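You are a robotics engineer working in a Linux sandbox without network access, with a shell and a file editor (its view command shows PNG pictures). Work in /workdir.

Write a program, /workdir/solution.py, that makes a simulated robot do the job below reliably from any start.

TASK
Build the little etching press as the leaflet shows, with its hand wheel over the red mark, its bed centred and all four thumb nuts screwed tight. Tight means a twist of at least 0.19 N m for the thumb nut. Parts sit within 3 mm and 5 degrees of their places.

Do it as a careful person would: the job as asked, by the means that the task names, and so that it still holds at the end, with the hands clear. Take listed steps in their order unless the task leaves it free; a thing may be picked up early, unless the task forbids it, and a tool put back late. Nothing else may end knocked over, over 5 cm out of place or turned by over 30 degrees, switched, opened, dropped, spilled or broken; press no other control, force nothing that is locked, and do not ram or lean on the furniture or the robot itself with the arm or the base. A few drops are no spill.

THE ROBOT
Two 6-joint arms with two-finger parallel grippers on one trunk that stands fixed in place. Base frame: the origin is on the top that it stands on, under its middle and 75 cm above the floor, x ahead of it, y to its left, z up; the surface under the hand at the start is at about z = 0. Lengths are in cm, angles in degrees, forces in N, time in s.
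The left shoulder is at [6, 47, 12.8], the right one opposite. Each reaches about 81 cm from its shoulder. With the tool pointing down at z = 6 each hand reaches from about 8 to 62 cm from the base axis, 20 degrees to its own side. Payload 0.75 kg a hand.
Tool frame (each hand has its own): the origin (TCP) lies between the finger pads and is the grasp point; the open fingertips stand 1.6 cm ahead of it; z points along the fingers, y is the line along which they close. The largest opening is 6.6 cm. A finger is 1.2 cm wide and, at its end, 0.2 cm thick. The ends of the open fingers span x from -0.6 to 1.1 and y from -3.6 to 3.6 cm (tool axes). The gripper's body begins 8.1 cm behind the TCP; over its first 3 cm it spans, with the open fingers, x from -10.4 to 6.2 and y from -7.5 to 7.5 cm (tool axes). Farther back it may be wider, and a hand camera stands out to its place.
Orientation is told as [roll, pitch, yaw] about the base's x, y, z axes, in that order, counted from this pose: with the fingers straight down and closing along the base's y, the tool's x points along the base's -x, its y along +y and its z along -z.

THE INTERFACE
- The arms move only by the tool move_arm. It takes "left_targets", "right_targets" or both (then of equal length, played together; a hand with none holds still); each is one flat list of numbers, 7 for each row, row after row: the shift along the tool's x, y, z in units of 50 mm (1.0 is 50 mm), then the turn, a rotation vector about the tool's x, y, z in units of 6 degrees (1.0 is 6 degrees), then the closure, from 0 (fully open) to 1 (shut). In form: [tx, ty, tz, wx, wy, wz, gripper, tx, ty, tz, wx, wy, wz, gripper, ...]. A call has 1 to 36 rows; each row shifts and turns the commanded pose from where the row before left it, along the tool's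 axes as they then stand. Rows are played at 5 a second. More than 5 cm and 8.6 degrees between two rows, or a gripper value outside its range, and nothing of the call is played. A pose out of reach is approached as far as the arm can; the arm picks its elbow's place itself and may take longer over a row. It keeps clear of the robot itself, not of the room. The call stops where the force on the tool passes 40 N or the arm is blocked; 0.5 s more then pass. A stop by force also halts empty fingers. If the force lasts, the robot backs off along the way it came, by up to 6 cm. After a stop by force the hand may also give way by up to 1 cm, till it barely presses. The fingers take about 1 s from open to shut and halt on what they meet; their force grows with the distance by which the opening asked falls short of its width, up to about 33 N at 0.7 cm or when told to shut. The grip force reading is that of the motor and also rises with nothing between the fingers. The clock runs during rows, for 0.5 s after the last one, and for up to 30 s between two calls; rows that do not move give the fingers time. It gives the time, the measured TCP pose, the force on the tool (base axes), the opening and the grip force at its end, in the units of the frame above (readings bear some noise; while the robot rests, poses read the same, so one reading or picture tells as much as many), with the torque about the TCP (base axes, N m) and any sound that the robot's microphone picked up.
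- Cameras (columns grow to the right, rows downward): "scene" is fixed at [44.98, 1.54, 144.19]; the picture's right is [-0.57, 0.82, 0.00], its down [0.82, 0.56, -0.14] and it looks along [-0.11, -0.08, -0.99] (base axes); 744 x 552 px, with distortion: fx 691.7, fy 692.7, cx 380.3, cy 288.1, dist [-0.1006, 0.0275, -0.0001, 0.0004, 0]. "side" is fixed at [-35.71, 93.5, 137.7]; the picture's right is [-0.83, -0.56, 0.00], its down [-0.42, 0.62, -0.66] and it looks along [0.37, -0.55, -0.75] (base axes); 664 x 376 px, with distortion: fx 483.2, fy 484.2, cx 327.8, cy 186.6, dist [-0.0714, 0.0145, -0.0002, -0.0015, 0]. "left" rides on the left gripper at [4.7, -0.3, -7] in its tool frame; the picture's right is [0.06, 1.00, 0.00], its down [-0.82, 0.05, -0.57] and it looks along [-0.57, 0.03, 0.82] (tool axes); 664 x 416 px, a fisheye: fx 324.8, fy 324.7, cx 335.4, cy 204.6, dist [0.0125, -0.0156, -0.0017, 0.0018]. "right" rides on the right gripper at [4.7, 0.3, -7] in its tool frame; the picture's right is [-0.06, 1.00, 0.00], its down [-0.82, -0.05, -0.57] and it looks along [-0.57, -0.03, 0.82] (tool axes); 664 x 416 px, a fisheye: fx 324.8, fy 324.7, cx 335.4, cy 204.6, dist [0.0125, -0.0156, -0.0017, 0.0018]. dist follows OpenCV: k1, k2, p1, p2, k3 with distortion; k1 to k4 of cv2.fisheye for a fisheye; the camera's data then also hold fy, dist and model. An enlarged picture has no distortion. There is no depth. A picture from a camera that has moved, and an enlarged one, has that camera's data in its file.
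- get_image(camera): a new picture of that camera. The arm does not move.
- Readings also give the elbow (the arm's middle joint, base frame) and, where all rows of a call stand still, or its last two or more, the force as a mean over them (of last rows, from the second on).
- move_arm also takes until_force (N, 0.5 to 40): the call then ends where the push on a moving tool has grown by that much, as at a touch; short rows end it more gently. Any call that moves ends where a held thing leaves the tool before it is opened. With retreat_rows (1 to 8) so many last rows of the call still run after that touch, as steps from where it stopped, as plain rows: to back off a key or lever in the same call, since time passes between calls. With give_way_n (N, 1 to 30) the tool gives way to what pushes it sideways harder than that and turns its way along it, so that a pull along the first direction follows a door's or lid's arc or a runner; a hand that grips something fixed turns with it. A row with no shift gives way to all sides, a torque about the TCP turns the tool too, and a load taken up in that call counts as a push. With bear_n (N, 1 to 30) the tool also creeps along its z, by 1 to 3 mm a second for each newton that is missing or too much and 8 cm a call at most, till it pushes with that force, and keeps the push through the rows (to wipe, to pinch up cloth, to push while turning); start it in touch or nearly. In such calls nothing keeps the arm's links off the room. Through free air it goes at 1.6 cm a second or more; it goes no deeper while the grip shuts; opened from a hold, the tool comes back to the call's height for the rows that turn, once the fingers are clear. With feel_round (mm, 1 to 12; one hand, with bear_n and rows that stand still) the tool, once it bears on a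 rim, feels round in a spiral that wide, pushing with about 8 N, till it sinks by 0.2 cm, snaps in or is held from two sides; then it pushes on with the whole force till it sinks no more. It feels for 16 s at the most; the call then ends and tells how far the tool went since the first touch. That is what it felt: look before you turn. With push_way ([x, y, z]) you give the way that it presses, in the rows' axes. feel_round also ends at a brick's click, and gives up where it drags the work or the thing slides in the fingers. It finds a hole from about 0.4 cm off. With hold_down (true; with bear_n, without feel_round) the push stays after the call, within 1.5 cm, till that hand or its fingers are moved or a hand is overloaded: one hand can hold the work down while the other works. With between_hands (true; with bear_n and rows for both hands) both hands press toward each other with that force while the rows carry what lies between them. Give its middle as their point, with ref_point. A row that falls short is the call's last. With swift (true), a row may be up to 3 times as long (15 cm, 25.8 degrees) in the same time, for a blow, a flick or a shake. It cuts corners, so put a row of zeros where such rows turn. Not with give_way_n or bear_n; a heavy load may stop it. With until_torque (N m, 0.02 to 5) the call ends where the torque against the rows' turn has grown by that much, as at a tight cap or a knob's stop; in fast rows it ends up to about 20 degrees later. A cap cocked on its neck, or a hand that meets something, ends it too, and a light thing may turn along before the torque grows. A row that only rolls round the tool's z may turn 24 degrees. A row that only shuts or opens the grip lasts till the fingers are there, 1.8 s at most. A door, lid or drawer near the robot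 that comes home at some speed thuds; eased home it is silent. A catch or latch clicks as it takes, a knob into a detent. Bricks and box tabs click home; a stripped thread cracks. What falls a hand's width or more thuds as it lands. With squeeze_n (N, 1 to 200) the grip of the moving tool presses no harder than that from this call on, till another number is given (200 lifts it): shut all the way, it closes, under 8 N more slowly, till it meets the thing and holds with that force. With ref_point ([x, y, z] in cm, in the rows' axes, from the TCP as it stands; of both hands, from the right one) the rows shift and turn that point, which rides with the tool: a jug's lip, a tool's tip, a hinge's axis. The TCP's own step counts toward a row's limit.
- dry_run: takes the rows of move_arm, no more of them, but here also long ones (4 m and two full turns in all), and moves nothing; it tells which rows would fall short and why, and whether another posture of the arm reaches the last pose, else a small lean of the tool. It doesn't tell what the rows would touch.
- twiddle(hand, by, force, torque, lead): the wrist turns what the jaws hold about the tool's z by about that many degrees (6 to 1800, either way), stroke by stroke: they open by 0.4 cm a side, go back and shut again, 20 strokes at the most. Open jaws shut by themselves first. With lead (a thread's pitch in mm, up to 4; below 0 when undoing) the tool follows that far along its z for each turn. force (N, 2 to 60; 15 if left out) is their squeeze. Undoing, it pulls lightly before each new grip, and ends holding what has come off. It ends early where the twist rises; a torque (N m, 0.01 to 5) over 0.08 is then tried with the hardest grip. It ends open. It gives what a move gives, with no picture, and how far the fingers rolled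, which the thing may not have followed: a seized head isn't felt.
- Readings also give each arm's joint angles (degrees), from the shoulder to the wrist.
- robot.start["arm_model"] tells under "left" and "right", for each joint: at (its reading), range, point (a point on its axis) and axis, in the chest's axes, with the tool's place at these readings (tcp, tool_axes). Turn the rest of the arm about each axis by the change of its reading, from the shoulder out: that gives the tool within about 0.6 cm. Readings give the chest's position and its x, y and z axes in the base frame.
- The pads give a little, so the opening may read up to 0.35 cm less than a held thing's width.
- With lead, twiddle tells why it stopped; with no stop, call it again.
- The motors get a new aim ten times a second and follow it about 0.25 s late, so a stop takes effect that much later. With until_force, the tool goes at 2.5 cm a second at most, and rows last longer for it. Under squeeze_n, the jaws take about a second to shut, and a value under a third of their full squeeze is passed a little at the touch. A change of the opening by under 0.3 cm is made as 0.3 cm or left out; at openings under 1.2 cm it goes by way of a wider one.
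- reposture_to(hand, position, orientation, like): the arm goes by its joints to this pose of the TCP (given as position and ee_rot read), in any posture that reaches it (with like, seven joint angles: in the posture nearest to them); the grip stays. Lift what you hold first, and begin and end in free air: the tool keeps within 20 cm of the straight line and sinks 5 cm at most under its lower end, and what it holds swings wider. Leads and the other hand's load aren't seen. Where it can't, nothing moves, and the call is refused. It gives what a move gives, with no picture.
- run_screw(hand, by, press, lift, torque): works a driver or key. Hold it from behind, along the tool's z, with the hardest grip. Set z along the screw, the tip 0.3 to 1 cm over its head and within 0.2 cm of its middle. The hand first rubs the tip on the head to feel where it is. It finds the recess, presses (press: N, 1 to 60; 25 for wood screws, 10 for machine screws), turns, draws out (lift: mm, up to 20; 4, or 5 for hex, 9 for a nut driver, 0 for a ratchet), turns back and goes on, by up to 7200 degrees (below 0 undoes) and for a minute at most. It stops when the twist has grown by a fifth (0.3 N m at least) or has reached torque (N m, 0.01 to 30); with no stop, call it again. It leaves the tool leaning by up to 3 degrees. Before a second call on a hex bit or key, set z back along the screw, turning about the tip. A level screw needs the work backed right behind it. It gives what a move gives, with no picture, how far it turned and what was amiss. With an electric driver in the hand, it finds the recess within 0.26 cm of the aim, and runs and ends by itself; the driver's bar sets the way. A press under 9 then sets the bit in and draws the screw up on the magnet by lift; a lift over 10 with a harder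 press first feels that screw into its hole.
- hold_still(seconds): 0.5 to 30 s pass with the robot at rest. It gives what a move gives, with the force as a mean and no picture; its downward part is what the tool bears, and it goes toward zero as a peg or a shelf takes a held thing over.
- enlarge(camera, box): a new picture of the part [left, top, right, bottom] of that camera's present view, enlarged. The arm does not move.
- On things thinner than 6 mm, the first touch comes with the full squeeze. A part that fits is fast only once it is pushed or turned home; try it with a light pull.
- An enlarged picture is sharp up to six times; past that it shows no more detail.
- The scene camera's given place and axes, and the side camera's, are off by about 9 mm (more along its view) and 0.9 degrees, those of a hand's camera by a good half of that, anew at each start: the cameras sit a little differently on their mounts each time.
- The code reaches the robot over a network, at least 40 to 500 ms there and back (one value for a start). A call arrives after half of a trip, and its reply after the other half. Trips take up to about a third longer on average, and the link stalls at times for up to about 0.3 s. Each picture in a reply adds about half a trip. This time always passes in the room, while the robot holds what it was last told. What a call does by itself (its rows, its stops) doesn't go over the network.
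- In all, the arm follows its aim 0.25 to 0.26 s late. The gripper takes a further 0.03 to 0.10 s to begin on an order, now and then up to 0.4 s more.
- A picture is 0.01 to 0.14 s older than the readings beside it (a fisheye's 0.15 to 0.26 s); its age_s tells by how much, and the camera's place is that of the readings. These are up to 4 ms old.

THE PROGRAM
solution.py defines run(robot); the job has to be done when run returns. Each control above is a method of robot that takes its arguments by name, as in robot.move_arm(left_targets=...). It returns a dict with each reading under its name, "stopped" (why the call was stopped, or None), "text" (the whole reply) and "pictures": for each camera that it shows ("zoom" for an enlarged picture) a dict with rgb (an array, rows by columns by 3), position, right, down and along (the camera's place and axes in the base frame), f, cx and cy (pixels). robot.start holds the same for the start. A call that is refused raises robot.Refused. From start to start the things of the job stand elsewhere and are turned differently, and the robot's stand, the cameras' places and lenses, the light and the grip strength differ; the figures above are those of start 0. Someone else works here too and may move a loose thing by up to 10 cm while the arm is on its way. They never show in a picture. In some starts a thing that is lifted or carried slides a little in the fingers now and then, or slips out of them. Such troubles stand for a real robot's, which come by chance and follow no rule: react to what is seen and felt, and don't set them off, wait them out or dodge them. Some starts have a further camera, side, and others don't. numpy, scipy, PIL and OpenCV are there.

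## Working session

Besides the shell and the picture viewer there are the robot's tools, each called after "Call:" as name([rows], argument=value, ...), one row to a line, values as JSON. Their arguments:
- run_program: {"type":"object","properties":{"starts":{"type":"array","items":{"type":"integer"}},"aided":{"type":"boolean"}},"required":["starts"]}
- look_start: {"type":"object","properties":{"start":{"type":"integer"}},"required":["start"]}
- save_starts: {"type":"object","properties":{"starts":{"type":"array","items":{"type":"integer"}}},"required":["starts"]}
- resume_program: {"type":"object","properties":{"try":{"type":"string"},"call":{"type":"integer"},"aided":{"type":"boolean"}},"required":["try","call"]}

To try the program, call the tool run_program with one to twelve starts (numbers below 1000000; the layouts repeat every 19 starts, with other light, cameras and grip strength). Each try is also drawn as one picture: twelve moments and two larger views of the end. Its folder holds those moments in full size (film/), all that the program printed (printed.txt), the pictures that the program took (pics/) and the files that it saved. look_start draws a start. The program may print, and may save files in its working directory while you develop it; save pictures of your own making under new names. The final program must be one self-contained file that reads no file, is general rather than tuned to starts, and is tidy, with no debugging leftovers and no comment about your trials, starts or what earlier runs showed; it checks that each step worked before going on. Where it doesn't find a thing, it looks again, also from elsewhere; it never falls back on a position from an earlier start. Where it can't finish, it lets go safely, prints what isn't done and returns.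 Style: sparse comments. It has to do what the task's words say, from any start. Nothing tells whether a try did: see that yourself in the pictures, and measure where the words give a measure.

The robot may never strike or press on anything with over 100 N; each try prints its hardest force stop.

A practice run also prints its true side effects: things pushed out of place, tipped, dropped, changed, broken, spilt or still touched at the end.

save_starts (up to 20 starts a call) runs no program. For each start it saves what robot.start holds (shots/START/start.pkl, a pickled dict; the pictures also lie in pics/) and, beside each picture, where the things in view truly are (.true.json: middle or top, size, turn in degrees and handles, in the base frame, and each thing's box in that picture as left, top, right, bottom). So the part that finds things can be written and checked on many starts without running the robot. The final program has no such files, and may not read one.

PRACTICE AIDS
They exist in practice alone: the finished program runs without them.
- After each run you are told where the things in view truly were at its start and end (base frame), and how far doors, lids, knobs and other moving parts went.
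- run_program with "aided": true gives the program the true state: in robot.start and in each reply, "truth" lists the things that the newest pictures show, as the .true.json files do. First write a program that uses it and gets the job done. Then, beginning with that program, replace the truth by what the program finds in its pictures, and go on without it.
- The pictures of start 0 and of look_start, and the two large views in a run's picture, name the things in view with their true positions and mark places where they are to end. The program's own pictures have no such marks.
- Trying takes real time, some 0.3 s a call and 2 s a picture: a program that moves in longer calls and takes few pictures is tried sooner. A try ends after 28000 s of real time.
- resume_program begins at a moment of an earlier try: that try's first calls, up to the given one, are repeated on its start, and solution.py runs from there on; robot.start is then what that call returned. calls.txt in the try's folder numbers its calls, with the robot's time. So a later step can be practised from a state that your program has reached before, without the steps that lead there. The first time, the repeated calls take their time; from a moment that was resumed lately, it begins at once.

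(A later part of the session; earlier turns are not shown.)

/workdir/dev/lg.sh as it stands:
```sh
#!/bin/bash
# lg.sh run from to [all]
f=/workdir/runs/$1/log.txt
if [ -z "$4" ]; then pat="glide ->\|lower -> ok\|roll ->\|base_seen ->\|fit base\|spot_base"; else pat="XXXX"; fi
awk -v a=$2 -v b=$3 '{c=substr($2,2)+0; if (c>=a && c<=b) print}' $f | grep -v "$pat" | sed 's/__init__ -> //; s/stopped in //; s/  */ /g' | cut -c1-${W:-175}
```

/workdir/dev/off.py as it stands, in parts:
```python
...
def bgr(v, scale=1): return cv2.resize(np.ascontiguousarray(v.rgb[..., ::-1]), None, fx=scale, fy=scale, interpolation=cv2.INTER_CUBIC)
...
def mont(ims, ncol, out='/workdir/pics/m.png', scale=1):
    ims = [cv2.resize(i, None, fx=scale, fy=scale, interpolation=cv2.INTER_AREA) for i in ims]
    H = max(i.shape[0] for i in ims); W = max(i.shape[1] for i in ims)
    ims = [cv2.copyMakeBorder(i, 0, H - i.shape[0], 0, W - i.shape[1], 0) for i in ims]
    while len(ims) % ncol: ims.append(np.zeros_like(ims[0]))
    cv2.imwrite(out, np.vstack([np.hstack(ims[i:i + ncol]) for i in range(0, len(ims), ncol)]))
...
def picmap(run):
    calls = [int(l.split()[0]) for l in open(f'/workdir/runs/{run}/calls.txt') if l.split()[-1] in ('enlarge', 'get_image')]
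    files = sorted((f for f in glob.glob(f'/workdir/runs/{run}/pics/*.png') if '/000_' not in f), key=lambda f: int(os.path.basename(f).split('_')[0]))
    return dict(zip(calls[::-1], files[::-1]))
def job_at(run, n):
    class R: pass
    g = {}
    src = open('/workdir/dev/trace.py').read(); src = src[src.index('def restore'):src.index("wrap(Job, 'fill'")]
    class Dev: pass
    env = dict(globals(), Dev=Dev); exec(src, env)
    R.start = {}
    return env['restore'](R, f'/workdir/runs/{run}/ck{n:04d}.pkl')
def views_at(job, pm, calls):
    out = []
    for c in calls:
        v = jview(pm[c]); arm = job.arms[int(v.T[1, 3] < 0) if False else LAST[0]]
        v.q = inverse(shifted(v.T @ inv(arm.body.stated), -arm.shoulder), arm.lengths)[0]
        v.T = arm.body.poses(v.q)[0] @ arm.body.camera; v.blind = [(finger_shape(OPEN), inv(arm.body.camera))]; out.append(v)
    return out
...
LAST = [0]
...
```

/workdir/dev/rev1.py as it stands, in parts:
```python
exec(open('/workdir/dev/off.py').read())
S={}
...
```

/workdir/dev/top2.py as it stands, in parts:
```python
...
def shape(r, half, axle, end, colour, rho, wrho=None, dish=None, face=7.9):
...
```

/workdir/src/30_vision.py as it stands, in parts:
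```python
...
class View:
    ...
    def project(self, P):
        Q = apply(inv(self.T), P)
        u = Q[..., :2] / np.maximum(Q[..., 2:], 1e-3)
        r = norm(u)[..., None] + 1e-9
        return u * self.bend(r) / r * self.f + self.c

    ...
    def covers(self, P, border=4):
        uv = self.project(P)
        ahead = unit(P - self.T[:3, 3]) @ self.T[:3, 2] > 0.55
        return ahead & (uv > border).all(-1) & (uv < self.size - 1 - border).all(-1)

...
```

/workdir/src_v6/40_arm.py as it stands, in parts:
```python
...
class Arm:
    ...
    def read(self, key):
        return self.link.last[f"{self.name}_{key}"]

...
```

```bash
cd /workdir && cat src/20_shapes.py
```

```text
# ---------------------------------------------------------------- the kit and the gripper

COLOURS = ("steel", "teal", "red", "gold", "cream", "dark", "wood")
MAT, PLATE = 0.8, 2.0    # heights over the table
POST_TOP, NUT_SEAT = 10.38, 9.25
TIP, OPEN = 1.6, 6.6
PAD = 0.35    # the middle of the pads along the tool's x


def base_shape():
    s = Shape(0.4)
    s.box((-9.93, -7.43, -1.2), (9.93, 7.43, -0.03))
    x, y, r = 9.78, 7.28, 0.19
    s.lines([(x, y, -r), (-x, y, -r), (-x, -y, -r), (x, -y, -r), (x, y, -r)], "dark", r=r, spacing=0.6)
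    for a, b in itertools.product((-1, 1), repeat=2):
        foot = np.array([3 * a, 5 * b, 0])
        s.drum(foot, foot + Z * (POST_TOP - 0.1), 0.393)
        s.line(foot + Z * 0.3, foot + Z * (POST_TOP - 0.2), "steel", 0.393)
        s.ring(foot + Z * POST_TOP, Z, 0.3, "steel", 12)
        x, top, floor = 7.5 * a, 4.02, 2.72
        s.box((x - 1.2, 3 * b, 0), (x + 1.2, 3.8 * b, floor))
        for k in (-1, 1):
            s.box((x + 0.335 * k, 3 * b, 0), (x + 1.2 * k, 3.8 * b, top))
            s.line((x + 1.2 * k, 3 * b, top), (x + 1.2 * k, 3.8 * b, top), "dark")
            for y in (3 * b, 3.8 * b):
                s.lines([(x + 1.2 * k, y, 0), (x + 1.2 * k, y, top), (x + 0.535 * k, y, top)], "dark")
                s.lines([(x, y, floor), (x + 0.335 * k, y, floor), (x + 0.335 * k, y, top - 0.2)], "dark")
    for colour, x0, x1, y0, y1 in (("red", -2.015, 2.015, -7.305, -6.275), ("gold", -9.7, -8.285, -2.505, 2.505)):
        s.lines([(x, y, 0.02) for x, y in ((x0, y0), (x1, y0), (x1, y1), (x0, y1), (x0, y0))], colour, spacing=0.2)
    return s


def notch_shape():
    """A bearing block with no edges but the two across its top."""
    s = Shape()
    s.solid(corners((-4.2, -0.9, -1.5), (4.2, 0.9, 0.2)), "teal")
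    for a in (-1, 1):
        s.solid(corners((0.65 * a, -0.9, -1.5), (4.2 * a, 0.9, 1.5)), "teal")
        s.line((0.66 * a, -0.88, 1.35), (0.66 * a, 0.88, 1.35), "teal")
    return s


def block_shape():
    s = notch_shape()
    for a in (-1, 1):
        for z in (-1.485, 1.485):
            s.line((4.185 * a, -0.88, z), (4.185 * a, 0.88, z), "teal")
            s.ring((3 * a, 0, z), Z, 0.49, "teal")
        for y in (-0.885, 0.885):
            s.lines([(0, y, -1.485), (4.185 * a, y, -1.485), (4.185 * a, y, 1.485), (0.85 * a, y, 1.485)], "teal")
            s.line((0.65 * a, y, 0.5), (0.65 * a, y, 1.3), "teal")
            s.line((0, y, 0.2), (0.35 * a, y, 0.2), "teal")
    return s


def bar_shape():
    s = Shape()
    s.box((-4.2, -0.9, -0.5), (4.2, 0.9, 0.5), "cream")
    for a, b in itertools.product((-1, 1), repeat=2):
        s.ring((3 * a, 0, 0.5 * b), Z, 0.48, "cream")
    return s


def bed_shape():
    s = Shape(0.4)
    s.box((-10, -2.9, -0.6), (10, 2.9, 0.6), "cream")
    return s


def sleeve_shape():
    s = Shape(0.15)
    s.drum(-0.7 * Z, 0.7 * Z, 0.8, "steel", n=28)
    for z in (-0.7, 0.7):
        s.ring(z * Z, Z, 0.45, "steel")
    return s


def nut_shape():
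    s = Shape(0.15, spin=10)
    s.solid(np.r_[circle(-0.15 * Z, Z, 1.25, 12)[0], circle(0.85 * Z, Z, 1.25, 12)[0]], "gold")
    s.drum(-0.85 * Z, -0.15 * Z, 0.8, "gold", ends=(0,))
    for rim, hole in ((-0.15, -0.85), (0.85, 0.85)):
        s.lines(circle(rim * Z, Z, 1.25, 12)[0][np.arange(13) % 12], "gold")
        s.ring(hole * Z, Z, 0.43, "gold")
    return s


def wheel_shape():
    s, r, rim = Shape(), 2.8, 0.25
    s.solid(np.concatenate([circle(-y * Y, Y, r - inset, 12)[0] for y, inset in ((7.9, 0.18), (8.08, 0), (9.02, 0), (9.2, 0.18))]), "red")
    s.line(-8.15 * Y, -8.95 * Y, "red", r)
    for y, face in ((8.15, 7.9), (8.95, 9.2)):
        s.ring(-face * Y, Y, 2.2, "red", 30)
        for side in (rim, -rim):
            s.add(*circle(-y * Y, Y, r - rim, 36), side, "red")
    return s


def roller_shape(r, half, axle, end, colour, wheel=False):
    s = Shape()
    s.drum(-half * Y, half * Y, r, colour, 0.2)
    s.drum(half * Y, end * Y, axle, "steel", ends=(1,), n=12)
    s.drum(-half * Y, -(7.9 if wheel else end) * Y, axle, "steel", ends=() if wheel else (1,), n=12)
    return s.include(wheel_shape()) if wheel else s


def cradle_shape(gap, y, height):
    s = Shape(0.14)
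    for a, b in itertools.product((-1, 1), repeat=2):
        y0, y1 = (y - 0.4) * b, (y + 0.4) * b
        s.solid(corners((gap * a, y0, -height), (1.4 * a, y1, 0.3)), "wood")
        s.lines([((gap + 0.2) * a, y0, 0.3), (1.4 * a, y0, 0.3), (1.4 * a, y1, 0.3), ((gap + 0.2) * a, y1, 0.3)], "wood")
    return s


@functools.lru_cache(None)
def finger_shape(opening):
    s = Shape()
    sections = ((TIP, -0.2, 0.9, 0, 0.2), (-4, -2, 2.2, 0.45, 2.4), (-5, -2.4, 2.8, 0.5, 2.5), (-7.7, -2, 2.4, 0.4, 2.6))
    for k in (-1, 1):
        s.solid(np.array([(x, k * (opening / 2 + y), z) for z, x0, x1, y0, y1 in sections for x in (x0, x1) for y in (y0, y1)]))
    return s


@functools.lru_cache(None)
def hand_shape(opening):
    s = Shape().include(finger_shape(opening))
    s.box((-2.1, -7.6, -10.4), (2.5, 7.6, -7.6))
    s.box((4, -1.3, -9.3), (6.4, 1.3, -6.7))
    s.box((-10.6, -2.4, -15.3), (-3, 2.4, -10))
    s.box((-3.4, -3.4, -23), (3.4, 3.4, -9.3))
    return s


def grasps_of(grips):
    """The tool's poses in a part's frame, each with its width. A grip gives the closing axis, the width, the place and the fingertips' depth."""
    found = []
    for (axis, width, point, depth), lean, flip in itertools.product(grips, range(0, 360, 9), (1, -1)):
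        z = rot(axis * lean) @ (X if axis[2] else Z)
        x = np.cross(flip * axis, z)
        found.append((frame(point + z * (depth - TIP) - x * PAD, np.c_[x, flip * axis, z]), width))
    return found


class Kind:
    """A sort of part: how it can lie, which turns leave it the same, and how the fingers can take it, at need near an end."""

    def __init__(self, name, count, shape, rests, turns, grips=(), ends=(), cradle=None):
        self.name, self.count, self.shape, self.cradle = name, count, shape, cradle
        self.small = norm(shape.hull).max() < 2
        self.cradled = cradle and Kind(name, count, Shape().include(shape).include(cradle), [O], turns)
        self.rests = [rot(v) for v in rests]
        self.turns = np.array([frame(R=R) for R in turns])
        self.grasps, self.ends = grasps_of(grips), grasps_of(ends)

    def lying(self, rest, x, y, floor, yaw):
        return frame((x, y, floor - (self.shape.hull @ rest[2]).min()), rot(Z * yaw) @ rest)

    def yaws(self, rest, step):
        """The turns on the table that give different poses."""
        same = [heading(R[:, 0]) % 360 for R in rest @ self.turns[:, :3, :3] @ rest.T if R[2, 2] > 0.999]
        return np.arange(0, min([a for a in same if a > 1] + [360]) - 1, step)


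O = np.zeros(3)
HALF = [rot(Z * a) for a in (0, 180)]
ROUND = [rot(Z * a) for a in range(0, 360, 15)]
BASE = Kind("base", 1, base_shape(), [O], HALF[:1])
MARK = Kind("red mark", 1, Shape().box((-2, -0.5, 0), (2, 0.5, 0.1), "red"), [O], HALF)
BLOCK = Kind("bearing block", 4, block_shape(), [O, 90 * X, 90 * Y], HALF,
             [(Y, 1.8, O, 0.8), (Z, 3.0, 1.75 * X, 0.6), (Z, 3.0, -1.75 * X, 0.6)], [(Y, 1.8, 2.8 * X, 0.6), (Z, 3.0, 3.3 * X, 0.4)])
BAR = Kind("bridge bar", 2, bar_shape(), [O, 90 * X, 90 * Y], HALF + [R @ rot(180 * X) for R in HALF],
           [(Y, 1.8, O, 0.38), (Y, 1.8, 1.6 * X, 0.38), (Y, 1.8, -1.6 * X, 0.38), (Z, 1.0, O, 0.6)], [(Y, 1.8, 3.3 * X, 0.38), (Z, 1.0, 2 * X, 0.6)])
BED = Kind("bed", 1, bed_shape(), [O], HALF, [(Y, 5.8, O, 0.3)], [(Y, 5.8, 3.5 * X, 0.3)])
SLEEVE = Kind("sleeve", 4, sleeve_shape(), [O, 90 * Y], ROUND + [R @ rot(180 * Y) for R in ROUND], [(Y, 1.55, O, 0.55)])
NUT = Kind("thumb nut", 4, nut_shape(), [O, 90 * Y, 180 * Y], ROUND, [(Y, 2.4, 0.3 * Z, 0.8)])
LOWER = Kind("lower roller", 1, roller_shape(1.5, 4, 0.6, 6, "steel"), [O], HALF,
             [(X, 3.0, O, 0.7)], [(X, 3.0, y * Y, 0.45) for y in (1.5, 3)], cradle_shape(0.65, 5, 1.8))
THIN = Kind("thin roller", 2, roller_shape(0.79, 2.85, 0.3, 3.87, "gold"), [O], HALF,
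            [(X, 1.6, O, 0.55)], [(X, 1.6, y * Y, 0.45) for y in (1.2, 2.3)], cradle_shape(0.35, 3.4, 1.2))
TOP = Kind("top roller", 1, roller_shape(1.5, 4, 0.6, 6, "steel", True), [-6 * X], HALF[:1],
           [(X, 3.0, -Y, 0.8)], [(X, 3.0, y * Y, 0.5) for y in (-3.2, 1.5)], cradle_shape(0.65, 5, 3.1))
NOTCH = notch_shape()
KINDS = (TOP, BED, BLOCK, BAR, THIN, NUT, LOWER, SLEEVE)


class Thing:
    """A part, where it was last seen."""

    def __init__(self, kind, T, cradled=False):
        self.kind, self.shape, self.T, self.cradled = kind, kind.shape, T, cradled
        self.seated, self.misses = False, 0


class Seat:
    """A part's place in the base's frame, and how far above it the part first meets the press.

    A seated part is usually within play of that place; one that is seen within slack of it (shifts and turns) can be nowhere else."""

    def __init__(self, kind, x, y, z, entry=None, play=0.05, slack=(0.24, 0.24, 0.24, 3.5, 3.5, 3.5)):
        self.kind, self.T, self.threaded, self.play, self.slack = kind, frame((x, y, z)), entry is None, play, slack
        self.thing, self.tight = None, False
        over_posts = POST_TOP - z - kind.shape.hull[:, 2].min()
        self.entry, self.lift = over_posts if entry is None else entry, over_posts + 1.4


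def leaflet():
    posts, in_slots = list(itertools.product((-3, 3), (-5, 5))), (0.3, 0.8, 0.8, 7, 180, 3)
    return [*(Seat(BLOCK, 0, y, 1.5) for y in (-5, 5)),
            Seat(LOWER, 0, 0, 2.3, 2.2, 0.03, in_slots),
            *(Seat(THIN, x, 0, 3.0, 1.8, slack=in_slots) for x in (-7.5, 7.5)),
            *(Seat(SLEEVE, x, y, 3.7, slack=(0.3, 0.3, 0.45, 8, 8, 180)) for x, y in posts),
            Seat(BED, 0, 0, 4.4, 0.25, (0.3, 0.06, 0.05), (1.0, 0.3, 0.22, 2.5, 1.5, 2)),
            *(Seat(BLOCK, 0, y, 5.9) for y in (-5, 5)),
            Seat(TOP, 0, 0, 6.7, 2.2, 0.03, in_slots),
            *(Seat(BAR, 0, y, 7.9) for y in (-5, 5)),
            *(Seat(NUT, x, y, NUT_SEAT + 0.8, play=(0.05, 0.05, 0.2), slack=(0.24, 0.24, 0.5, 6, 6, 180)) for x, y in posts)]
```

```bash
cd /workdir && cat src/35_find.py; cat dev/ed.py; cat dev/off.py
```

```text
# ---------------------------------------------------------------- finding things

def disc(diameter):
    return cv2.getStructuringElement(cv2.MORPH_ELLIPSE, (int(diameter / Chart.STEP) | 1,) * 2)


def match(rgb, colour):
    """Like likeness, for a chart. Bare steel mirrors what is round it, and is known by standing out in light and dark."""
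    if colour != "steel":
        return likeness(rgb, colour)
    grey = np.log(rgb.sum(2) + 30)
    relief = cv2.morphologyEx(grey, cv2.MORPH_CLOSE, disc(3.4)) - cv2.morphologyEx(grey, cv2.MORPH_OPEN, disc(3.4))
    return ramp(relief, 0.1, 0.4) * (1 - 0.6 * np.max([likeness(rgb, other) for other in ("wood", "teal", "red", "gold")], 0))


class Chart:
    """The table from above, pieced together from views. Rows run along x and columns along y."""

    STEP, ORIGIN, SIZE = 0.16, np.array([-6.0, -64.0]), (425, 800)
    grid = np.dstack([ORIGIN + STEP * np.indices(SIZE).transpose(1, 2, 0), np.zeros(SIZE)])

    def __init__(self, views):
        self.views, self.layers = views, {}
        self.rgb, sharpness, _ = self.layer(1.5)
        self.shown, self.clear = sharpness > 0.18, sharpness > 0.4

    def layer(self, z):
        """The picture of the plane at height z, how well it shows each cell, and its edges."""
        if z not in self.layers:
            total, weights = np.zeros(self.grid.shape, np.float32), np.zeros(self.SIZE, np.float32)
            coarse = self.grid[2::5, 2::5] + z * Z
            for view in self.views:
                sharp = view.sharpness(coarse.reshape(-1, 3)).reshape(coarse.shape[:2])
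                inside = ramp(cv2.distanceTransform((sharp > 0).astype(np.uint8), cv2.DIST_L2, 3), 1, 4)
                weight = cv2.resize((inside * sharp ** 6).astype(np.float32), self.SIZE[::-1]) ** 2
                total += view.sample(cv2.resize(view.project(coarse).astype(np.float32), self.SIZE[::-1])) * weight[..., None]
                weights += weight
            rgb, sharp = total / (weights[..., None] + 1e-20), weights ** (1 / 12)
            inner = cv2.erode(np.uint8(sharp > 0.18), disc(0.8))
            self.layers[z] = rgb, sharp, [cv2.GaussianBlur(part * inner, (0, 0), 0.8) for part in self.edges(tone(rgb), 4.0)]
        return self.layers[z]

    @classmethod
    def cell(cls, P):
        cells = np.clip(np.round((P[..., :2] - cls.ORIGIN) / cls.STEP), 0, np.array(cls.SIZE) - 1)
        return tuple(np.moveaxis(np.nan_to_num(cells).astype(int), -1, 0))

    @staticmethod
    def edges(image, knee):
        """Edge strength, up to 1, times the cosine and the sine of twice its direction."""
        cos, sin, power = slopes(image)
        return np.array([cos, sin]) / (power + knee ** 2)

    @classmethod
    def paint(cls, image, shape, T, origin, colour=None):
        for points, own in shape.bodies:
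            if colour in (None, own):
                cells = (apply(T, points)[:, 1::-1] - origin[::-1]) / cls.STEP
                cv2.fillConvexPoly(image, cv2.convexHull(np.round(16 * cells).astype(np.int32)), 1, shift=4)
        return image

    @classmethod
    def apart(cls, placed):
        """How far each cell lies from the placed shapes, seen from above."""
        image = np.zeros(cls.SIZE, np.uint8)
        for shape, T in placed:
            cls.paint(image, shape, T, cls.ORIGIN)
        return cv2.distanceTransform(1 - image, cv2.DIST_L2, 5) * cls.STEP

    def ground(self, B):
        """Which cells are table top, and which are mat. The mat is known by the colour round the base."""
        def region(mask, width):
            mask = cv2.morphologyEx(mask.astype(np.uint8), cv2.MORPH_OPEN, disc(width))
            labels = cv2.connectedComponents(mask)[1]
            return (labels == labels[self.cell(B[:3, 3])]).astype(np.uint8)

        hue = np.log(cv2.medianBlur(self.layer(MAT)[0].astype(np.uint8), 7) + 8.0)
        hue -= hue.mean(2, keepdims=True)
        apart = self.apart([(BASE.shape, B)])
        to_mat = norm(hue - np.median(hue[(apart > 1) & (apart < 2.5) & self.shown], 0))
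        to_wood = norm(hue - np.median(hue[(to_mat > 0.2) & (apart < 20) & self.shown], 0))
        seen = region((to_mat < np.minimum(to_wood, 0.2)) & self.shown | (apart < 1), 1.6) > 0
        mat = np.ones(self.SIZE, bool)
        for along in np.moveaxis(apply(inv(B), self.grid)[..., :2], -1, 0):
            counts, borders = np.histogram(along[seen], np.arange(-80, 80, 2 * self.STEP))
            wide = np.flatnonzero(counts > 0.4 * counts.max())
            mat &= (along > borders[wide[0]]) & (along < borders[wide[-1] + 1])
        table = region((to_wood < np.minimum(to_mat, 0.22)) & self.shown | (cv2.dilate(np.uint8(mat | seen), disc(1.5)) > 0), 1.2)
        return binary_fill_holes(cv2.morphologyEx(table, cv2.MORPH_CLOSE, disc(4.5))), mat

    def guesses(self, kind, rest, free, count, z=None):
        """Where the outline and the colours of a kind fit best, at height z or on the table: x, y, yaw and a score."""
        hull = kind.shape.hull @ rest.T
        n = int(norm(hull[:, :2]).max() / self.STEP) + 4
        rgb, _, grain = self.layer(z or 1.5 * np.clip(np.round((MAT - hull[:, 2].min()) / 1.5), 1, 3))
        colours = {colour: np.float32(match(rgb, colour) * free) for _, colour in kind.shape.bodies}
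        j, i, w, h = cv2.boundingRect(min((np.uint8(cv2.blur(mask, (5, 5)) > 0.3) for mask in colours.values()), key=np.sum))
        window = np.s_[max(i - 2 * n, 0):i + h + 2 * n, max(j - 2 * n, 0):j + w + 2 * n]
        best, turned = np.zeros((2, *free[window].shape))
        for yaw in kind.yaws(rest, 15 if n < 15 else 7.5):
            patches = {colour: self.paint(np.zeros((2 * n + 1,) * 2, np.float32), kind.shape, frame(R=rot(Z * yaw) @ rest),
                                          np.full(2, -n * self.STEP), colour) for colour in colours}
            pattern = self.edges(cv2.GaussianBlur(np.max(list(patches.values()), 0), (0, 0), 0.8), 0.25)
            score = 0.1 + sum(cv2.filter2D(a[window], -1, b) for a, b in zip(grain, pattern / np.hypot(*pattern).sum()))
            for colour, patch in patches.items():
                share = cv2.filter2D(colours[colour][window], -1, patch / patch.sum())
                score *= 0.15 + 0.85 * ramp(share, 0, 0.6) if colour == "steel" else share ** 2
            turned[score > best], best = yaw, np.maximum(best, score * free[window])
        found = []
        for _ in range(count):
            i, j = np.unravel_index(best.argmax(), best.shape)
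            if best[i, j] > 0.04:
                found.append((*self.grid[window][i, j, :2], turned[i, j], best[i, j]))
            cv2.circle(best, (int(j), int(i)), max(9, n // 2), 0, -1)
        return found

    def beside(self, kind, free, count, heights, hint):
        """Poses in which a thing may lie on the table."""
        many = count + 1 + 9 * (kind is SLEEVE and hint is None)
        guesses = [(rest, x, y, yaw + more) for rest in kind.rests for x, y, yaw, _ in self.guesses(kind, rest, free, many)
                   for more in kind.yaws(rest, 180)]
        if kind.small:    # its outline tells little of how it lies
            spots = np.array([guess[1:3] for guess in guesses] + ([] if hint is None else [hint[:2, 3]]))
            guesses = [(rest, *spot, yaw) for i, spot in enumerate(spots) if (norm(spots[:i] - spot) > 0.7).all()
                       for rest in kind.rests for yaw in kind.yaws(rest, 45)]
        return [kind.lying(rest, x, y, heights[self.cell(np.array([x, y]))], yaw) for rest, x, y, yaw in guesses]

    def upon(self, kind, free, heights, known):
        """Poses in which a thing may lie upon the known shapes, flat or with one end up; the likeliest first."""
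        free = free & (self.apart(known) < 2)
        guesses = [(score, frame((x, y, z), rot(Z * (yaw + more)) @ rest)) for z in np.arange(1.5, 11, 1.5) for rest in kind.rests[:2]
                   for x, y, yaw, score in self.guesses(kind, rest, free, 4, z) for more in kind.yaws(rest, 180)]
        steps = np.arange(0.75, -2.1, -0.25)[:, None] * Z
        for _, T in sorted(guesses, key=lambda guess: -guess[0]):
            pivot = np.cross(Z, T[:3, np.ptp(kind.shape.hull, axis=0).argmax()])
            for tip in (0,) if kind.small else (0, 20, -20):
                pose = twist(np.r_[O, tip * pivot], T[:3, 3]) @ T
                P = apply(pose, 0.9 * kind.shape.skin[::3]) + steps[:, None]
                room = np.minimum(outside(P.reshape(-1, 3), known).reshape(len(P), -1) + 0.25, P[..., 2] - heights[self.cell(P)]).min(1)
                for i in np.flatnonzero((room[:-1] > 0) & (room[1:] <= 0))[:1]:
                    yield shifted(pose, steps[i])

    def find(self, kind, count, area, heights, known, hint=None, fallen=False):
        """Fits of up to count things of a kind in the area, the likeliest first: beside the known shapes or, if fallen, upon them."""
        apart = self.apart([(shape, T) for shape, T in known if shape is kind.shape or not fallen])
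        free = area & self.shown & (apart > 0.3)
        starts = itertools.islice(self.upon(kind, free, heights, known), 48) if fallen else self.beside(kind, free, count, heights, hint)
        fits, found = [], []
        for T in [*starts] + ([] if hint is None else [hint]):
            fit = Fit(self.showing(kind, T, known), kind.shape, T, loose((0.4, 0.4, 0.3), (4, 4, 14 if kind.small else 5)), others=known)
            if fit.score > 0.25 and area[self.cell(fit.T[:3, 3])]:
                fits += [fit, self.rested(kind, fit, heights)]
        for fit, bonus in zip(fits, itertools.cycle((-0.025, 0))):
            fit.worth = fit.score * fit.count / (fit.count + 12) - self.oddness(kind, fit.T, heights, known) + bonus
            if hint is None:
                fit.worth -= 0.1 * (apart[self.cell(fit.T[:3, 3])] < 0.7)
            else:
                fit.worth += 0.03 * (fit.T[2, :3] @ hint[2, :3] > 0.98 and fit.T[:3, 1] @ hint[:3, 1] > 0.9)
        for fit in sorted(fits, key=lambda fit: -fit.worth):
            taken = known + [(kind.shape, other.T) for other in found]
            if fit.worth > 0.28 and len(found) < count and outside(apply(fit.T, 0.7 * kind.shape.skin), taken).min() > 0:
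                found.append(fit)
                fit.T = shifted(fit.T, max(0, -self.margins(kind, fit.T, heights)[1] - 0.2) * Z)
                if kind is BLOCK and abs(fit.T[2, 2]) > 0.7:
                    up, down = sorted((fit.T, fit.T @ frame(R=rot(180 * X))), key=lambda T: -T[2, 2])
                    fit.T = up if Fit(fit.views, NOTCH, up, loose(0.03, 0.2), search=False).score > 0.1 else down
        return found

    def showing(self, kind, T, known):
        """The views that show a thing best."""
        ring = circle(T[:3, 3] + 0.7 * Z, Z, 0.5 * norm(kind.shape.hull).max(), 8)[0]
        worth = [view.sharpness(ring, known).mean() for view in self.views]
        return [self.views[i] for i in np.argsort(worth)[:-4:-1] if worth[i] > 0.35 * max(worth)]

    def margins(self, kind, T, heights):
        """How far a thing is above the ground, at the least and at the most, where a step in it is not known exactly."""
        P = apply(T, kind.shape.skin)
        floors = heights[self.cell(P[:, None] + circle(O, Z, 0.4, 4)[0])]
        return (P[:, 2] - floors.max(1)).min(), (P[:, 2] - floors.min(1)).min()

    def oddness(self, kind, T, heights, known):
        """How unlikely a pose is for a thing at rest."""
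        least, most = self.margins(kind, T, heights)
        if least > 0.1:
            least = min(least, outside(apply(T, kind.shape.skin), known).min() + 0.2)
        skew = kind.small * min(np.abs(angle(T[:3, 2], Z) - [0, 90, 180])) / 10
        tall = kind in (BLOCK, BAR) and abs(T[2, 0]) > 0.7
        return np.clip(0.25 * (max(least, -most) - 0.1), 0, 0.12) + 0.02 * (T[2, 2] < 0.9) + min(0.04 * skew, 0.08) + 0.08 * tall

    def rested(self, kind, fit, heights):
        """The nearest fit in which the thing lies on the ground."""
        up = fit.T[2, :3]
        level = np.sign(up) * (np.abs(up) == np.abs(up).max())
        if kind.small and abs(up[2]) < 0.7:
            level = up * [1, 1, 0]
        if kind.cradle:
            level = Z
        T = frame(fit.T[:3, 3], swing(fit.T[:3, :3] @ level, Z) @ fit.T[:3, :3])
        P, sides = apply(T, kind.shape.skin), np.array(across(Z) if not kind.cradle else T[:3, :2].T)
        limits = [(None, None)] + [(-slope, slope) for slope in (0.3 * (not kind.cradle), 0.3)]
        if kind.small or not kind.grasps:
            limits[1:] = [(0, 0)] * 2
        floors = heights[self.cell(T[:3, 3] if kind.small else P)]
        rise, *slopes = linprog(X, -np.c_[np.ones(len(P)), (P - T[:3, 3]) @ sides.T], P[:, 2] - floors, bounds=limits).x
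        eye = fit.views[0].T[:3, 3]
        T = frame(T[:3, 3] + rise * (eye - T[:3, 3]) / (eye[2] - T[2, 3]), swing(Z, Z - slopes @ sides) @ T[:3, :3])
        give = 1 + 3 * (norm(slopes) > 0.01)
        return Fit(fit.views, kind.shape, T, loose((0.1, 0.1, 0.04 * give), (0.2 * give, 0.2 * give, 2)), others=fit.others)
def sub(file, old, new):
    file = [f for f in __import__('glob').glob('/workdir/src/*.py') + __import__('glob').glob('/workdir/dev/*.py') if f.split('/')[-1].startswith(file)][0]
    s = open(file).read(); assert s.count(old) == 1, (file, old[:80], s.count(old)); open(file, 'w').write(s.replace(old, new))
def cut(file, start, end, new):
    file = [f for f in __import__('glob').glob('/workdir/src/*.py') + __import__('glob').glob('/workdir/dev/*.py') if f.split('/')[-1].startswith(file)][0]
    s = open(file).read(); assert s.count(start) == 1, (file, start, s.count(start)); i = s.index(start); j = s.index(end, i) if end else len(s); open(file, 'w').write(s[:i] + new + s[j:])
import pickle, sys, time, glob
for f in sorted(glob.glob('/workdir/src/*.py')): exec(compile(open(f).read(), f, 'exec'))
np.set_printoptions(precision=2, suppress=True, linewidth=200)
def mkview(e, file):
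    T = e['T']
    v = View(dict(rgb=cv2.imread(file)[..., ::-1], position=T[:3, 3], right=T[:3, 0], down=T[:3, 1], along=T[:3, 2], f=e['f'][0], fy=e['f'][1], cx=e['c'][0], cy=e['c'][1], dist=e['dist'], model='fisheye' if e['fisheye'] else None))
    if e.get('mount') is not None: v.blind = [(finger_shape(e.get('w', OPEN)), inv(e['mount']))]
    return v
def load8(run):
    D = pickle.load(open(f'/workdir/runs/{run}/log.pkl', 'rb'))
    return D, {e['name']: (e, mkview(e, f"/workdir/runs/{run}/{e['name']}.png")) for e in D['log'] if 'T' in e}
def bgr(v, scale=1): return cv2.resize(np.ascontiguousarray(v.rgb[..., ::-1]), None, fx=scale, fy=scale, interpolation=cv2.INTER_CUBIC)
def overlay(v, shape, T, others=(), scale=1, im=None, r=20):
    if im is None: im = bgr(v, scale)
    t = Trace(v, shape, T, T[:3, 3], others)
    if len(t.uv) < 4: return im
    o, s = t.measure(3)
    for u, oo, ss in zip(t.uv, o, s):
        cv2.circle(im, tuple((((u + .5) * scale - .5) * 16).round().astype(int)), r, (0, 255, 0) if ss > .4 and abs(oo) < 1 else (255, 0, 255), -1, cv2.LINE_AA, 4)
    return im
def mont(ims, ncol, out='/workdir/pics/m.png', scale=1):
    ims = [cv2.resize(i, None, fx=scale, fy=scale, interpolation=cv2.INTER_AREA) for i in ims]
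    H = max(i.shape[0] for i in ims); W = max(i.shape[1] for i in ims)
    ims = [cv2.copyMakeBorder(i, 0, H - i.shape[0], 0, W - i.shape[1], 0) for i in ims]
    while len(ims) % ncol: ims.append(np.zeros_like(ims[0]))
    cv2.imwrite(out, np.vstack([np.hstack(ims[i:i + ncol]) for i in range(0, len(ims), ncol)]))
import json, os, re
def jview(f):
    d = json.load(open(f[:-4] + '.json')); d['rgb'] = cv2.imread(f)[..., ::-1]; return View(d)
def unpack(e):
    T = e['T']
    v = View(dict(rgb=cv2.imdecode(e['png'], 1), position=T[:3, 3], right=T[:3, 0], down=T[:3, 1], along=T[:3, 2], f=e['f'][0], fy=e['f'][1], cx=e['c'][0], cy=e['c'][1], dist=e['dist'], model='fisheye' if e['fisheye'] else None))
    v.blind = [(finger_shape(round(w, 1)), T) for w, T in e['blind']]
    return v
NAMES = {'bearing block': BLOCK, 'lower press roller': LOWER, 'thin bed roller': THIN, 'spacer sleeve': SLEEVE, 'press bed': BED, 'top press roller': TOP, 'bridge bar': BAR, 'thumb nut': NUT}
def layout(s):
    out = []
    for f in glob.glob(f'/workdir/shots/{s % 19}/**/*.true.json', recursive=True):
        d = json.load(open(f)); d = d if isinstance(d, list) else d.get('things', d)
        for t in d:
            if t['name'] in NAMES and all(norm(np.subtract(t['centre'], u['centre'])) > .5 for u in out): out.append(t)
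    return out
def old_job(run, ck=None):
    d = pickle.load(open(ck or sorted(glob.glob(f'/workdir/runs/{run}/ck*.pkl'))[0], 'rb'))
    class Old: start = d['start']
    job = Job(Old)
    for a, e in zip(job.arms, d['arms']): a.body.set(e['x'])
    job.space.B = d['space']['B']
    return job, d
def survey_of(run):
    job, d = old_job(run); s = int(run.split('start')[1])
    n = sum('get_image' in l for l in open(f'/workdir/runs/{run}/calls.txt').readlines()[:d['n']])
    views = []
    for f in [f for f in sorted(glob.glob(f'/workdir/runs/{run}/pics/*.png'), key=lambda f: int(os.path.basename(f).split('_')[0])) if '/000_' not in f][:n]:
        v = jview(f); arm = job.arms['right' in f]
        v.q = inverse(shifted(v.T @ inv(arm.body.stated), -arm.shoulder), arm.lengths)[0]
        views.append(arm.mount(v, v.q))
    truth = layout(s); low = [t for t in truth if t['name'].startswith('lower')][0]['centre']
    M = job.space.B @ inv(frame((round(low[0] - 32.85) + 27.85, low[1] - 18.5, 2)))
    return job, views, [(NAMES[t['name']], apply(M, t['centre']), t.get('tilt', 0)) for t in truth]
SURVEYS = ['011_start0', '011_start3', '011_start13', '011_start17'] + [f'014_start{s}' for s in (20, 25, 27, 28, 30, 34)]
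def picmap(run):
    calls = [int(l.split()[0]) for l in open(f'/workdir/runs/{run}/calls.txt') if l.split()[-1] in ('enlarge', 'get_image')]
    files = sorted((f for f in glob.glob(f'/workdir/runs/{run}/pics/*.png') if '/000_' not in f), key=lambda f: int(os.path.basename(f).split('_')[0]))
    return dict(zip(calls[::-1], files[::-1]))
def job_at(run, n):
    class R: pass
    g = {}
    src = open('/workdir/dev/trace.py').read(); src = src[src.index('def restore'):src.index("wrap(Job, 'fill'")]
    class Dev: pass
    env = dict(globals(), Dev=Dev); exec(src, env)
    R.start = {}
    return env['restore'](R, f'/workdir/runs/{run}/ck{n:04d}.pkl')
def views_at(job, pm, calls):
    out = []
    for c in calls:
        v = jview(pm[c]); arm = job.arms[int(v.T[1, 3] < 0) if False else LAST[0]]
        v.q = inverse(shifted(v.T @ inv(arm.body.stated), -arm.shoulder), arm.lengths)[0]
        v.T = arm.body.poses(v.q)[0] @ arm.body.camera; v.blind = [(finger_shape(OPEN), inv(arm.body.camera))]; out.append(v)
    return out
def study_at(job, pm, n):
    LAST[0] = int('right' in pm[n - 1]); return views_at(job, pm, (n - 1, n))
LAST = [0]
def job_before(run, n): return job_at(run, max(c for c in (int(g[-8:-4]) for g in glob.glob(f'/workdir/runs/{run}/ck*.pkl')) if c <= n))
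```

```bash
cd /workdir && cat src/30_vision.py
```

```text
# ---------------------------------------------------------------- pictures

def ramp(x, lo, hi):
    return np.clip((x - lo) / (hi - lo), 0, 1)


def tone(rgb):
    return np.sqrt(rgb + 6) * 10


def slopes(image):
    """The squared gradient times the cosine and the sine of twice its direction, and alone."""
    gx, gy = (np.atleast_3d(cv2.Sobel(image, cv2.CV_32F, *d, scale=1 / 8)) for d in ((1, 0), (0, 1)))
    xx, yy, xy = (np.einsum("ijk,ijk->ij", a, b) for a, b in ((gx, gx), (gy, gy), (gx, gy)))
    return xx - yy, 2 * xy, xx + yy


def likeness(rgb, colour):
    """How well pixels match a colour, from 0 to 1."""
    r, g, b = (rgb[..., i] + 4 for i in range(3))
    if colour == "teal":
        return ramp(np.minimum(g, 1.15 * b) / r, 1.15, 1.42)
    if colour == "red":
        return ramp(r / np.maximum(g, b), 1.9, 2.6)
    if colour == "gold":
        glare = ramp(g / r, 0.915, 0.945) * ramp(g / b, 1.1, 1.22) * ramp(g, 215, 230)
        return np.maximum(ramp(r / b + ramp(g, 205, 255), 2.1, 2.9) * ramp(g / r, 0.38, 0.48) * ramp(r, 25, 45), glare)
    if colour == "wood":
        return ramp(r / b, 1.2, 1.4) * ramp(b / r, 0.36, 0.46) * ramp(g / r, 0.6, 0.68)
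    if colour == "cream":
        return ramp(b / r, 0.6, 0.68) * ramp(r / b + 0.1 * ramp(g, 235, 255), 0.98, 1.04) * ramp(g, 95, 135)
    if colour == "dark":
        return ramp(-np.maximum(r, np.maximum(g, b)), -125, -95)
    return np.ones_like(r)


class View:
    """A picture with its camera's pose (x right, y down, z along)."""

    def __init__(self, picture):
        self.rgb = np.asarray(picture["rgb"])
        axes = np.array([picture["right"], picture["down"], picture["along"]], float).T
        self.T = frame(picture["position"], Rotation.from_matrix(axes).as_matrix())
        self.f = np.array([picture["f"], picture.get("fy", picture["f"])])
        self.c = np.array([picture["cx"], picture["cy"]])
        self.dist = picture.get("dist")
        self.fisheye = picture.get("model") == "fisheye"
        self.size = np.array(self.rgb.shape[1::-1])
        self.blind = []    # shapes that hide things from this camera, with their poses in its frame

    @functools.lru_cache(5)
    def smooth(self):
        return cv2.GaussianBlur(self.rgb.astype(np.float32), (0, 0), 0.8)

    def bend(self, r):
        k = self.dist
        if self.fisheye:
            t = np.arctan(r)
            return t * (1 + k[0] * t ** 2 + k[1] * t ** 4 + k[2] * t ** 6 + k[3] * t ** 8)
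        return r if k is None else r * (1 + k[0] * r ** 2 + k[1] * r ** 4)

    def project(self, P):
        Q = apply(inv(self.T), P)
        u = Q[..., :2] / np.maximum(Q[..., 2:], 1e-3)
        r = norm(u)[..., None] + 1e-9
        return u * self.bend(r) / r * self.f + self.c

    def rays(self, uv):
        u = (np.asarray(uv, float) - self.c) / self.f
        r = norm(u)[..., None] + 1e-9
        table = np.tan(np.linspace(0, 1.3 if self.fisheye else 1.1, 600))
        u = u / r * np.interp(r, self.bend(table), table)
        return unit(np.concatenate([u, np.ones_like(r)], -1)) @ self.T[:3, :3].T

    def ground(self, uv, z):
        ray = self.rays(uv)
        return self.T[:3, 3] + ray * ((z - self.T[2, 3]) / np.minimum(ray[..., 2:], -0.02))

    def covers(self, P, border=4):
        uv = self.project(P)
        ahead = unit(P - self.T[:3, 3]) @ self.T[:3, 2] > 0.55
        return ahead & (uv > border).all(-1) & (uv < self.size - 1 - border).all(-1)

    def sees(self, P, others=()):
        seen = self.covers(P)
        for shape, T in [(shape, self.T @ T) for shape, T in self.blind] + list(others):
            back = inv(T)
            seen[seen] = ~shape.hides(apply(back, self.T[:3, 3]), apply(back, P[seen]), 0.06)
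        return seen

    def sharpness(self, P, others=()):
        """How well points show: 1 when seen straight down from 30 cm, 0 when hidden."""
        d = self.T[:3, 3] - P
        return self.sees(P, others) * 30 * np.maximum(d[:, 2], 0) / norm(d) ** 2

    def sample(self, uv):
        uv = np.asarray(uv, np.float32)
        return cv2.remap(self.smooth(), uv[..., 0], uv[..., 1], cv2.INTER_LINEAR, borderMode=cv2.BORDER_REPLICATE)

    @functools.lru_cache(14)
    def edge_maps(self, colour):
        """For eight directions, how near an edge of that colour is, in cells of 1, 2, 4 ... 32 pixels."""
        cos, sin, power = slopes(tone(self.smooth()))
        weight = power / (power + (2.5 + 2 * np.sqrt(np.median(power[::3, ::3]))) ** 2)
        weight *= 25 + 230 * cv2.dilate(likeness(self.smooth(), colour), np.ones((5, 5)))
        cos, sin = cos / (power + 1e-6), sin / (power + 1e-6)
        layers = [(weight * ramp(cv2.addWeighted(cos, np.cos(a), sin, np.sin(a), 0), 0.55, 0.9)).astype(np.uint8)
                  for a in np.arange(8) * np.pi / 4]
        levels, cell = [], np.ones((2, 2))
        for level in range(6):
            levels.append(np.array([cv2.GaussianBlur(cv2.dilate(m, cell) if level else m, (0, 0), 0.9) for m in layers]))
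            layers = [cv2.dilate(m, cell, anchor=(0, 0))[::2, ::2] for m in layers]
        return levels


class Trace:
    """The edges of a shape that one view shows, and how they move in the picture with the shape's pose and swell."""

    def __init__(self, view, shape, T, pivot, others, swell=0.0):
        eye = apply(inv(T), view.T[:3, 3])
        P, tangent, colour = shape.outline(eye)
        keep = np.flatnonzero(view.sees(apply(T, P), others))
        beyond = P + 0.3 * unit(P - eye) * (shape.edges[:, 6:7] != 0)
        keep = keep[~shape.hides(eye, beyond[keep])]
        P, tangent = apply(T, (P + swell * (P - shape.edges[:, :3]))[keep]), tangent[keep] @ T[:3, :3].T
        uv = view.project(P)
        G = np.stack([view.project(P + 1e-3 * a) - uv for a in (X, Y, Z)], -1) / 1e-3
        along = np.einsum("nij,nj->ni", G, tangent)
        scale = norm(G.reshape(-1, 6))
        clear = np.flatnonzero(norm(along) > 0.12 * scale)
        if len(clear):    # edges that fall together in the picture count once
            cell = np.floor(uv[clear] / (0.5 * shape.spacing * scale.mean())).astype(int)
            way = np.floor(np.arctan2(along[clear, 1], along[clear, 0]) * 4 / np.pi).astype(int) % 4
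            clear = clear[np.sort(np.unique((cell[:, 0] * 4096 + cell[:, 1]) * 4 + way, return_index=True)[1])]
        self.view, self.index, self.uv, self.colour = view, keep[clear], uv[clear], colour[keep[clear]]
        self.normal = unit(along[clear])[:, ::-1] * [1, -1]
        G, arm, spoke = G[clear], P[clear] - pivot, P[clear] - apply(T, shape.edges[self.index, :3])
        self.J = np.concatenate([G, np.radians(np.cross(arm[:, None], G)), G @ spoke[..., None]], -1)
        self.Jn = np.einsum("ni,nij->nj", self.normal, self.J)

    def support(self, twists, level):
        """How much edge there is under the trace after each of the twists."""
        total, twists = np.zeros(len(twists)), np.c_[twists, np.ones(len(twists))].astype(np.float32)
        way = np.round(np.arctan2(self.normal[:, 1], self.normal[:, 0]) * 8 / np.pi) % 8
        every = 1 + len(self.uv) // 250
        for colour in np.unique(self.colour):
            maps = self.view.edge_maps(COLOURS[colour])[level]
            i = np.flatnonzero(self.colour == colour)[::every]
            motion = np.dstack([self.J[i], self.uv[i]]) / 2 ** level
            motion[:, 1, -1] += way[i] * maps.shape[1]
            u, v = (np.einsum("ti,in->tn", twists, np.ascontiguousarray(motion[:, k].T, np.float32)) for k in (0, 1))
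            total += every / 255 * cv2.remap(maps.reshape(-1, maps.shape[2]), u, v, cv2.INTER_NEAREST).sum(1)
        return total

    def measure(self, reach):
        """Along each normal: the offset of the likeliest edge, and its strength from 0 to 1."""
        t = np.arange(-reach - 3, reach + 4)
        line = self.uv[:, None] + self.normal[:, None] * t[:, None]
        side = self.normal[:, None, ::-1] * [1, -1]
        rgb = self.view.sample(line)
        profile = tone((rgb + self.view.sample(line - 1.5 * side) + self.view.sample(line + 1.5 * side)) / 3)
        match = np.zeros(rgb.shape[:2])
        for colour in np.unique(self.colour):
            match[self.colour == colour] = likeness(rgb[self.colour == colour], COLOURS[colour])
        slope = norm(profile[:, 2:] - profile[:, :-2]) / 2
        before, here, after = slope[:, 1:-3], slope[:, 2:-2], slope[:, 3:-1]
        strength = here ** 2 / (here ** 2 + 2.5 ** 2) * (0.1 + 0.9 * np.maximum(match[:, :-6], match[:, 6:]))
        strength *= (here >= before) & (here > after)
        rank = strength * (1 + 0.12 * np.log(here + 1)) * np.exp(-(t[3:-3] / reach) ** 2)
        i, j = np.arange(len(rank)), rank.argmax(1)
        curve = np.minimum(before[i, j] - 2 * here[i, j] + after[i, j], -1e-6)
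        return t[3:-3][j] + np.clip(0.5 * (before[i, j] - after[i, j]) / curve, -0.5, 0.5), strength[i, j]


class Fit:
    """Lays a shape's edges on those in the views. The columns of prior are the twists about pivot by which T may be off."""

    SWELL = 0.04    # round bodies look thicker or thinner by their facets and by what they mirror

    def __init__(self, views, shape, T, prior, pivot=None, others=(), search=True):
        self.views, self.shape, self.others = views, shape, others
        self.pivot = T[:3, 3].copy() if pivot is None else pivot
        if shape.spin:
            prior = np.c_[prior, shape.spin * np.r_[np.radians(np.cross(T[:3, 2], self.pivot - T[:3, 3])), T[:3, 2]]]
        self.start, self.prior = T, block_diag(prior, self.SWELL)
        self.x = np.zeros(self.prior.shape[1])
        self.T, self.score, self.count = T, 0.0, 0
        self.cov = prior @ prior.T
        if search:
            self.search()
        self.refine()

    def traces(self):
        d = self.prior @ self.x
        self.T = twist(d, self.pivot) @ self.start
        found = [Trace(view, self.shape, self.T, self.pivot + d[:3], self.others, d[6]) for view in self.views]
        return [trace for trace in found if len(trace.uv) > 3]

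    def search(self):
        spread = np.eye(len(self.x))
        for _ in range(2):
            traces = self.traces()
            if not traces:
                return
            count = sum(len(trace.uv) for trace in traces)
            crowd = self.x + 1.3 * RNG.normal(size=(1500, len(self.x))) @ spread.T
            crowd[0] = self.x
            blur = [np.sqrt(np.mean(np.sum((trace.Jn @ self.prior @ spread) ** 2, 1))) for trace in traces]
            stiff = sum((trace.Jn @ self.prior).T @ (trace.Jn @ self.prior) / b ** 2 for trace, b in zip(traces, blur)) / count
            for share in (0.3, 0.15, 0.08, 0.04, 0.04):
                levels = [int(np.clip(np.round(np.log2(share * b + 1e-9)), 0, 5)) for b in blur]
                worth = sum(trace.support((crowd - self.x) @ self.prior.T, level) for trace, level in zip(traces, levels))
                worth = worth / count - 0.004 * np.sum(crowd ** 2, 1)
                best = crowd[np.argsort(-worth)[:60]]
                jitter = np.linalg.cholesky(np.linalg.inv(stiff * len(self.x) / share ** 2 + 6 * np.eye(len(self.x))))
                crowd = np.r_[best, np.repeat(best, 10, 0) + RNG.normal(size=(600, len(self.x))) @ jitter.T]
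            self.x = best[0]
            spread = 0.25 * spread

    def refine(self):
        for reach, width in ((7, 3.0), (4, 1.5), (3, 0.9), (3, 0.7)):
            traces = self.traces()
            if not traces:
                return
            offset, strength = np.concatenate([trace.measure(reach) for trace in traces], 1)
            J = np.concatenate([trace.Jn for trace in traces]) @ self.prior
            step = np.zeros(len(self.x))
            for _ in range(5):
                weight = 0.4 * strength / (1 + ((offset - J @ step) / width) ** 2) ** 2
                H = J.T @ (weight[:, None] * J) + np.eye(len(step))
                step = np.linalg.solve(H, J.T @ (weight * offset) - self.x)
            self.x = self.x + step
        self.T = twist(self.prior @ self.x, self.pivot) @ self.start
        self.cov = self.prior[:6] @ np.linalg.inv(H) @ self.prior[:6].T
        self.count = len(offset)
        self.score = float(np.mean(strength * np.exp(-((offset - J @ step) / 1.3) ** 2)))


def loose(shift, turn, R=None):
    """A prior of independent shifts and turns, along the axes of R."""
    prior = np.diag(np.r_[np.broadcast_to(shift, 3), np.broadcast_to(turn, 3)]).astype(float)
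    return np.kron(np.eye(2), np.eye(3) if R is None else R[:3, :3]) @ prior[:, np.diag(prior) > 0]
```

```bash
cd /workdir && W=170 bash dev/lg.sh 023_start54 440 480 | head -40; ls runs/023_start54/ck04*; cat > dev/foot1.py <<'E'
exec(open('/workdir/dev/off.py').read())
run='023_start54'
job=job_at(run,461); pm=picmap(run); LAST[0]=1
P=np.array([15.0,-50.9,1.0])+np.r_[job.space.B[:2,3]-(32.85,-6.5),0]*0
print(job.space.B[:3,3], job.arms[1].body.foot[:3,3], job.arms[1].shoulder)
calls=[c for c in sorted(pm) if 440<c<475 and 'right' in pm[c]]
ims=[]
for c,v in zip(calls,views_at(job,pm,calls)):
    if v.covers(P[None])[0]:
        u=v.project(P).astype(int); im=bgr(v); x0=int(np.clip(u[0]-70,0,im.shape[1]-140)); y0=int(np.clip(u[1]-70,0,im.shape[0]-140))
        im=cv2.resize(im[y0:y0+140,x0:x0+140],None,fx=2,fy=2,interpolation=cv2.INTER_CUBIC); cv2.putText(im,str(c),(4,16),0,.6,(0,0,255),2); ims.append(im)
mont(ims[:8],4)
E
python3 dev/foot1.py
```

```text
 749 c441 fit sleeve 0.52 n91 d[ 0. -0.02 0. -0.14 0.32 0.03] s0 all 0.52
 749 c441 inspect -> True held [0.08 0.02 1.1 ] w1.39
 749 c441 plan 1.6 right (35.5,-11.5,5.7) l19 e78 r0.35 o2.4
 749 c441 insert right (35.5,-11.5,5.7) l19 e78 r0.35 o2.4
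 753 c444 lower -> CAUGHT
 754 c445 insert -> BLOCKED
 754 c445 plan 2.0 right (35.5,-11.5,5.7) l19 e48 r0.35 o2.4
 762 c449 fit sleeve 0.56 n93 d[ 0.01 0. -0.02 -0.28 0.17 0.01] s0 all 0.56
 762 c449 inspect -> True held [0.06 0.02 1.12] w1.39
 762 c449 plan 1.5 right (35.5,-11.5,5.7) l18 e49 r0.35 o2.4
 762 c449 insert right (35.5,-11.5,5.7) l18 e49 r0.35 o2.4
 771 c455 release 
 774 c457 insert -> in
 774 c457 check_seat 
 774 c457 sides SIDES
 777 c461 fit sleeve 0.65 n56 d[-0.03 -0.03 0. 0.06 -0.06 0. ] s0 all 0.65
 777 c461 check_seat -> SEATED [ 0. -0. 0.] TRUE [-0. 0. 0.] t0
 777 c461 fill ======== sleeve [3. 5. 3.7] cpu275 MB349
 777 c461 plan 2.1 right (20.4,-51.6,0.7) l9 e133 r0.05 o3.2 | right (35.5,-1.5,5.7) l9 e46 r0.35 o2.4
 784 c466 fit sleeve 0.02 n107 d[-0.12 -0.05 -0.01 -0.02 -0.42 -3.09] s0 all 0.01 0.02 0.01 0.01 0.01 0.01
 784 c466 recognise -> False [ 20.44 -51.58 0.68] yaw-0 tilt0.0
 784 c466 search SEARCH sleeve [ 20.44 -51.58 0. ]
 796 c473 survey -> 2
 796 c473 note sleeve STRAY [ 15. -50.9 0.7] t0
 796 c473 find sleeve next 0.66 | 0.31 [ 22.46 -47.23 1.6 ] yaw166 tilt90.0
 796 c473 find sleeve FALLEN next 0.39
 796 c473 sides SIDES
 817 c478 fit sleeve 0.38 n97 d[ 0.26 -1.35 0.28 0. 2.66 0.27] s1 all 0.14 0.37 0.34 0.08 0.20 0.11 0.15 0.38 0.32 0.07 0.14 0.09 0.15 0.37
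 817 c478 recognise -> False DOUBTFUL [ 22.46 -47.23 1.6 ] yaw166 tilt90.0
runs/023_start54/ck0414.pkl
runs/023_start54/ck0461.pkl
runs/023_start54/ck0473.pkl
[32.49 -6.53  2.  ] [  5.98 -47.    12.8 ] [  5.98 -47.    12.8 ]
```

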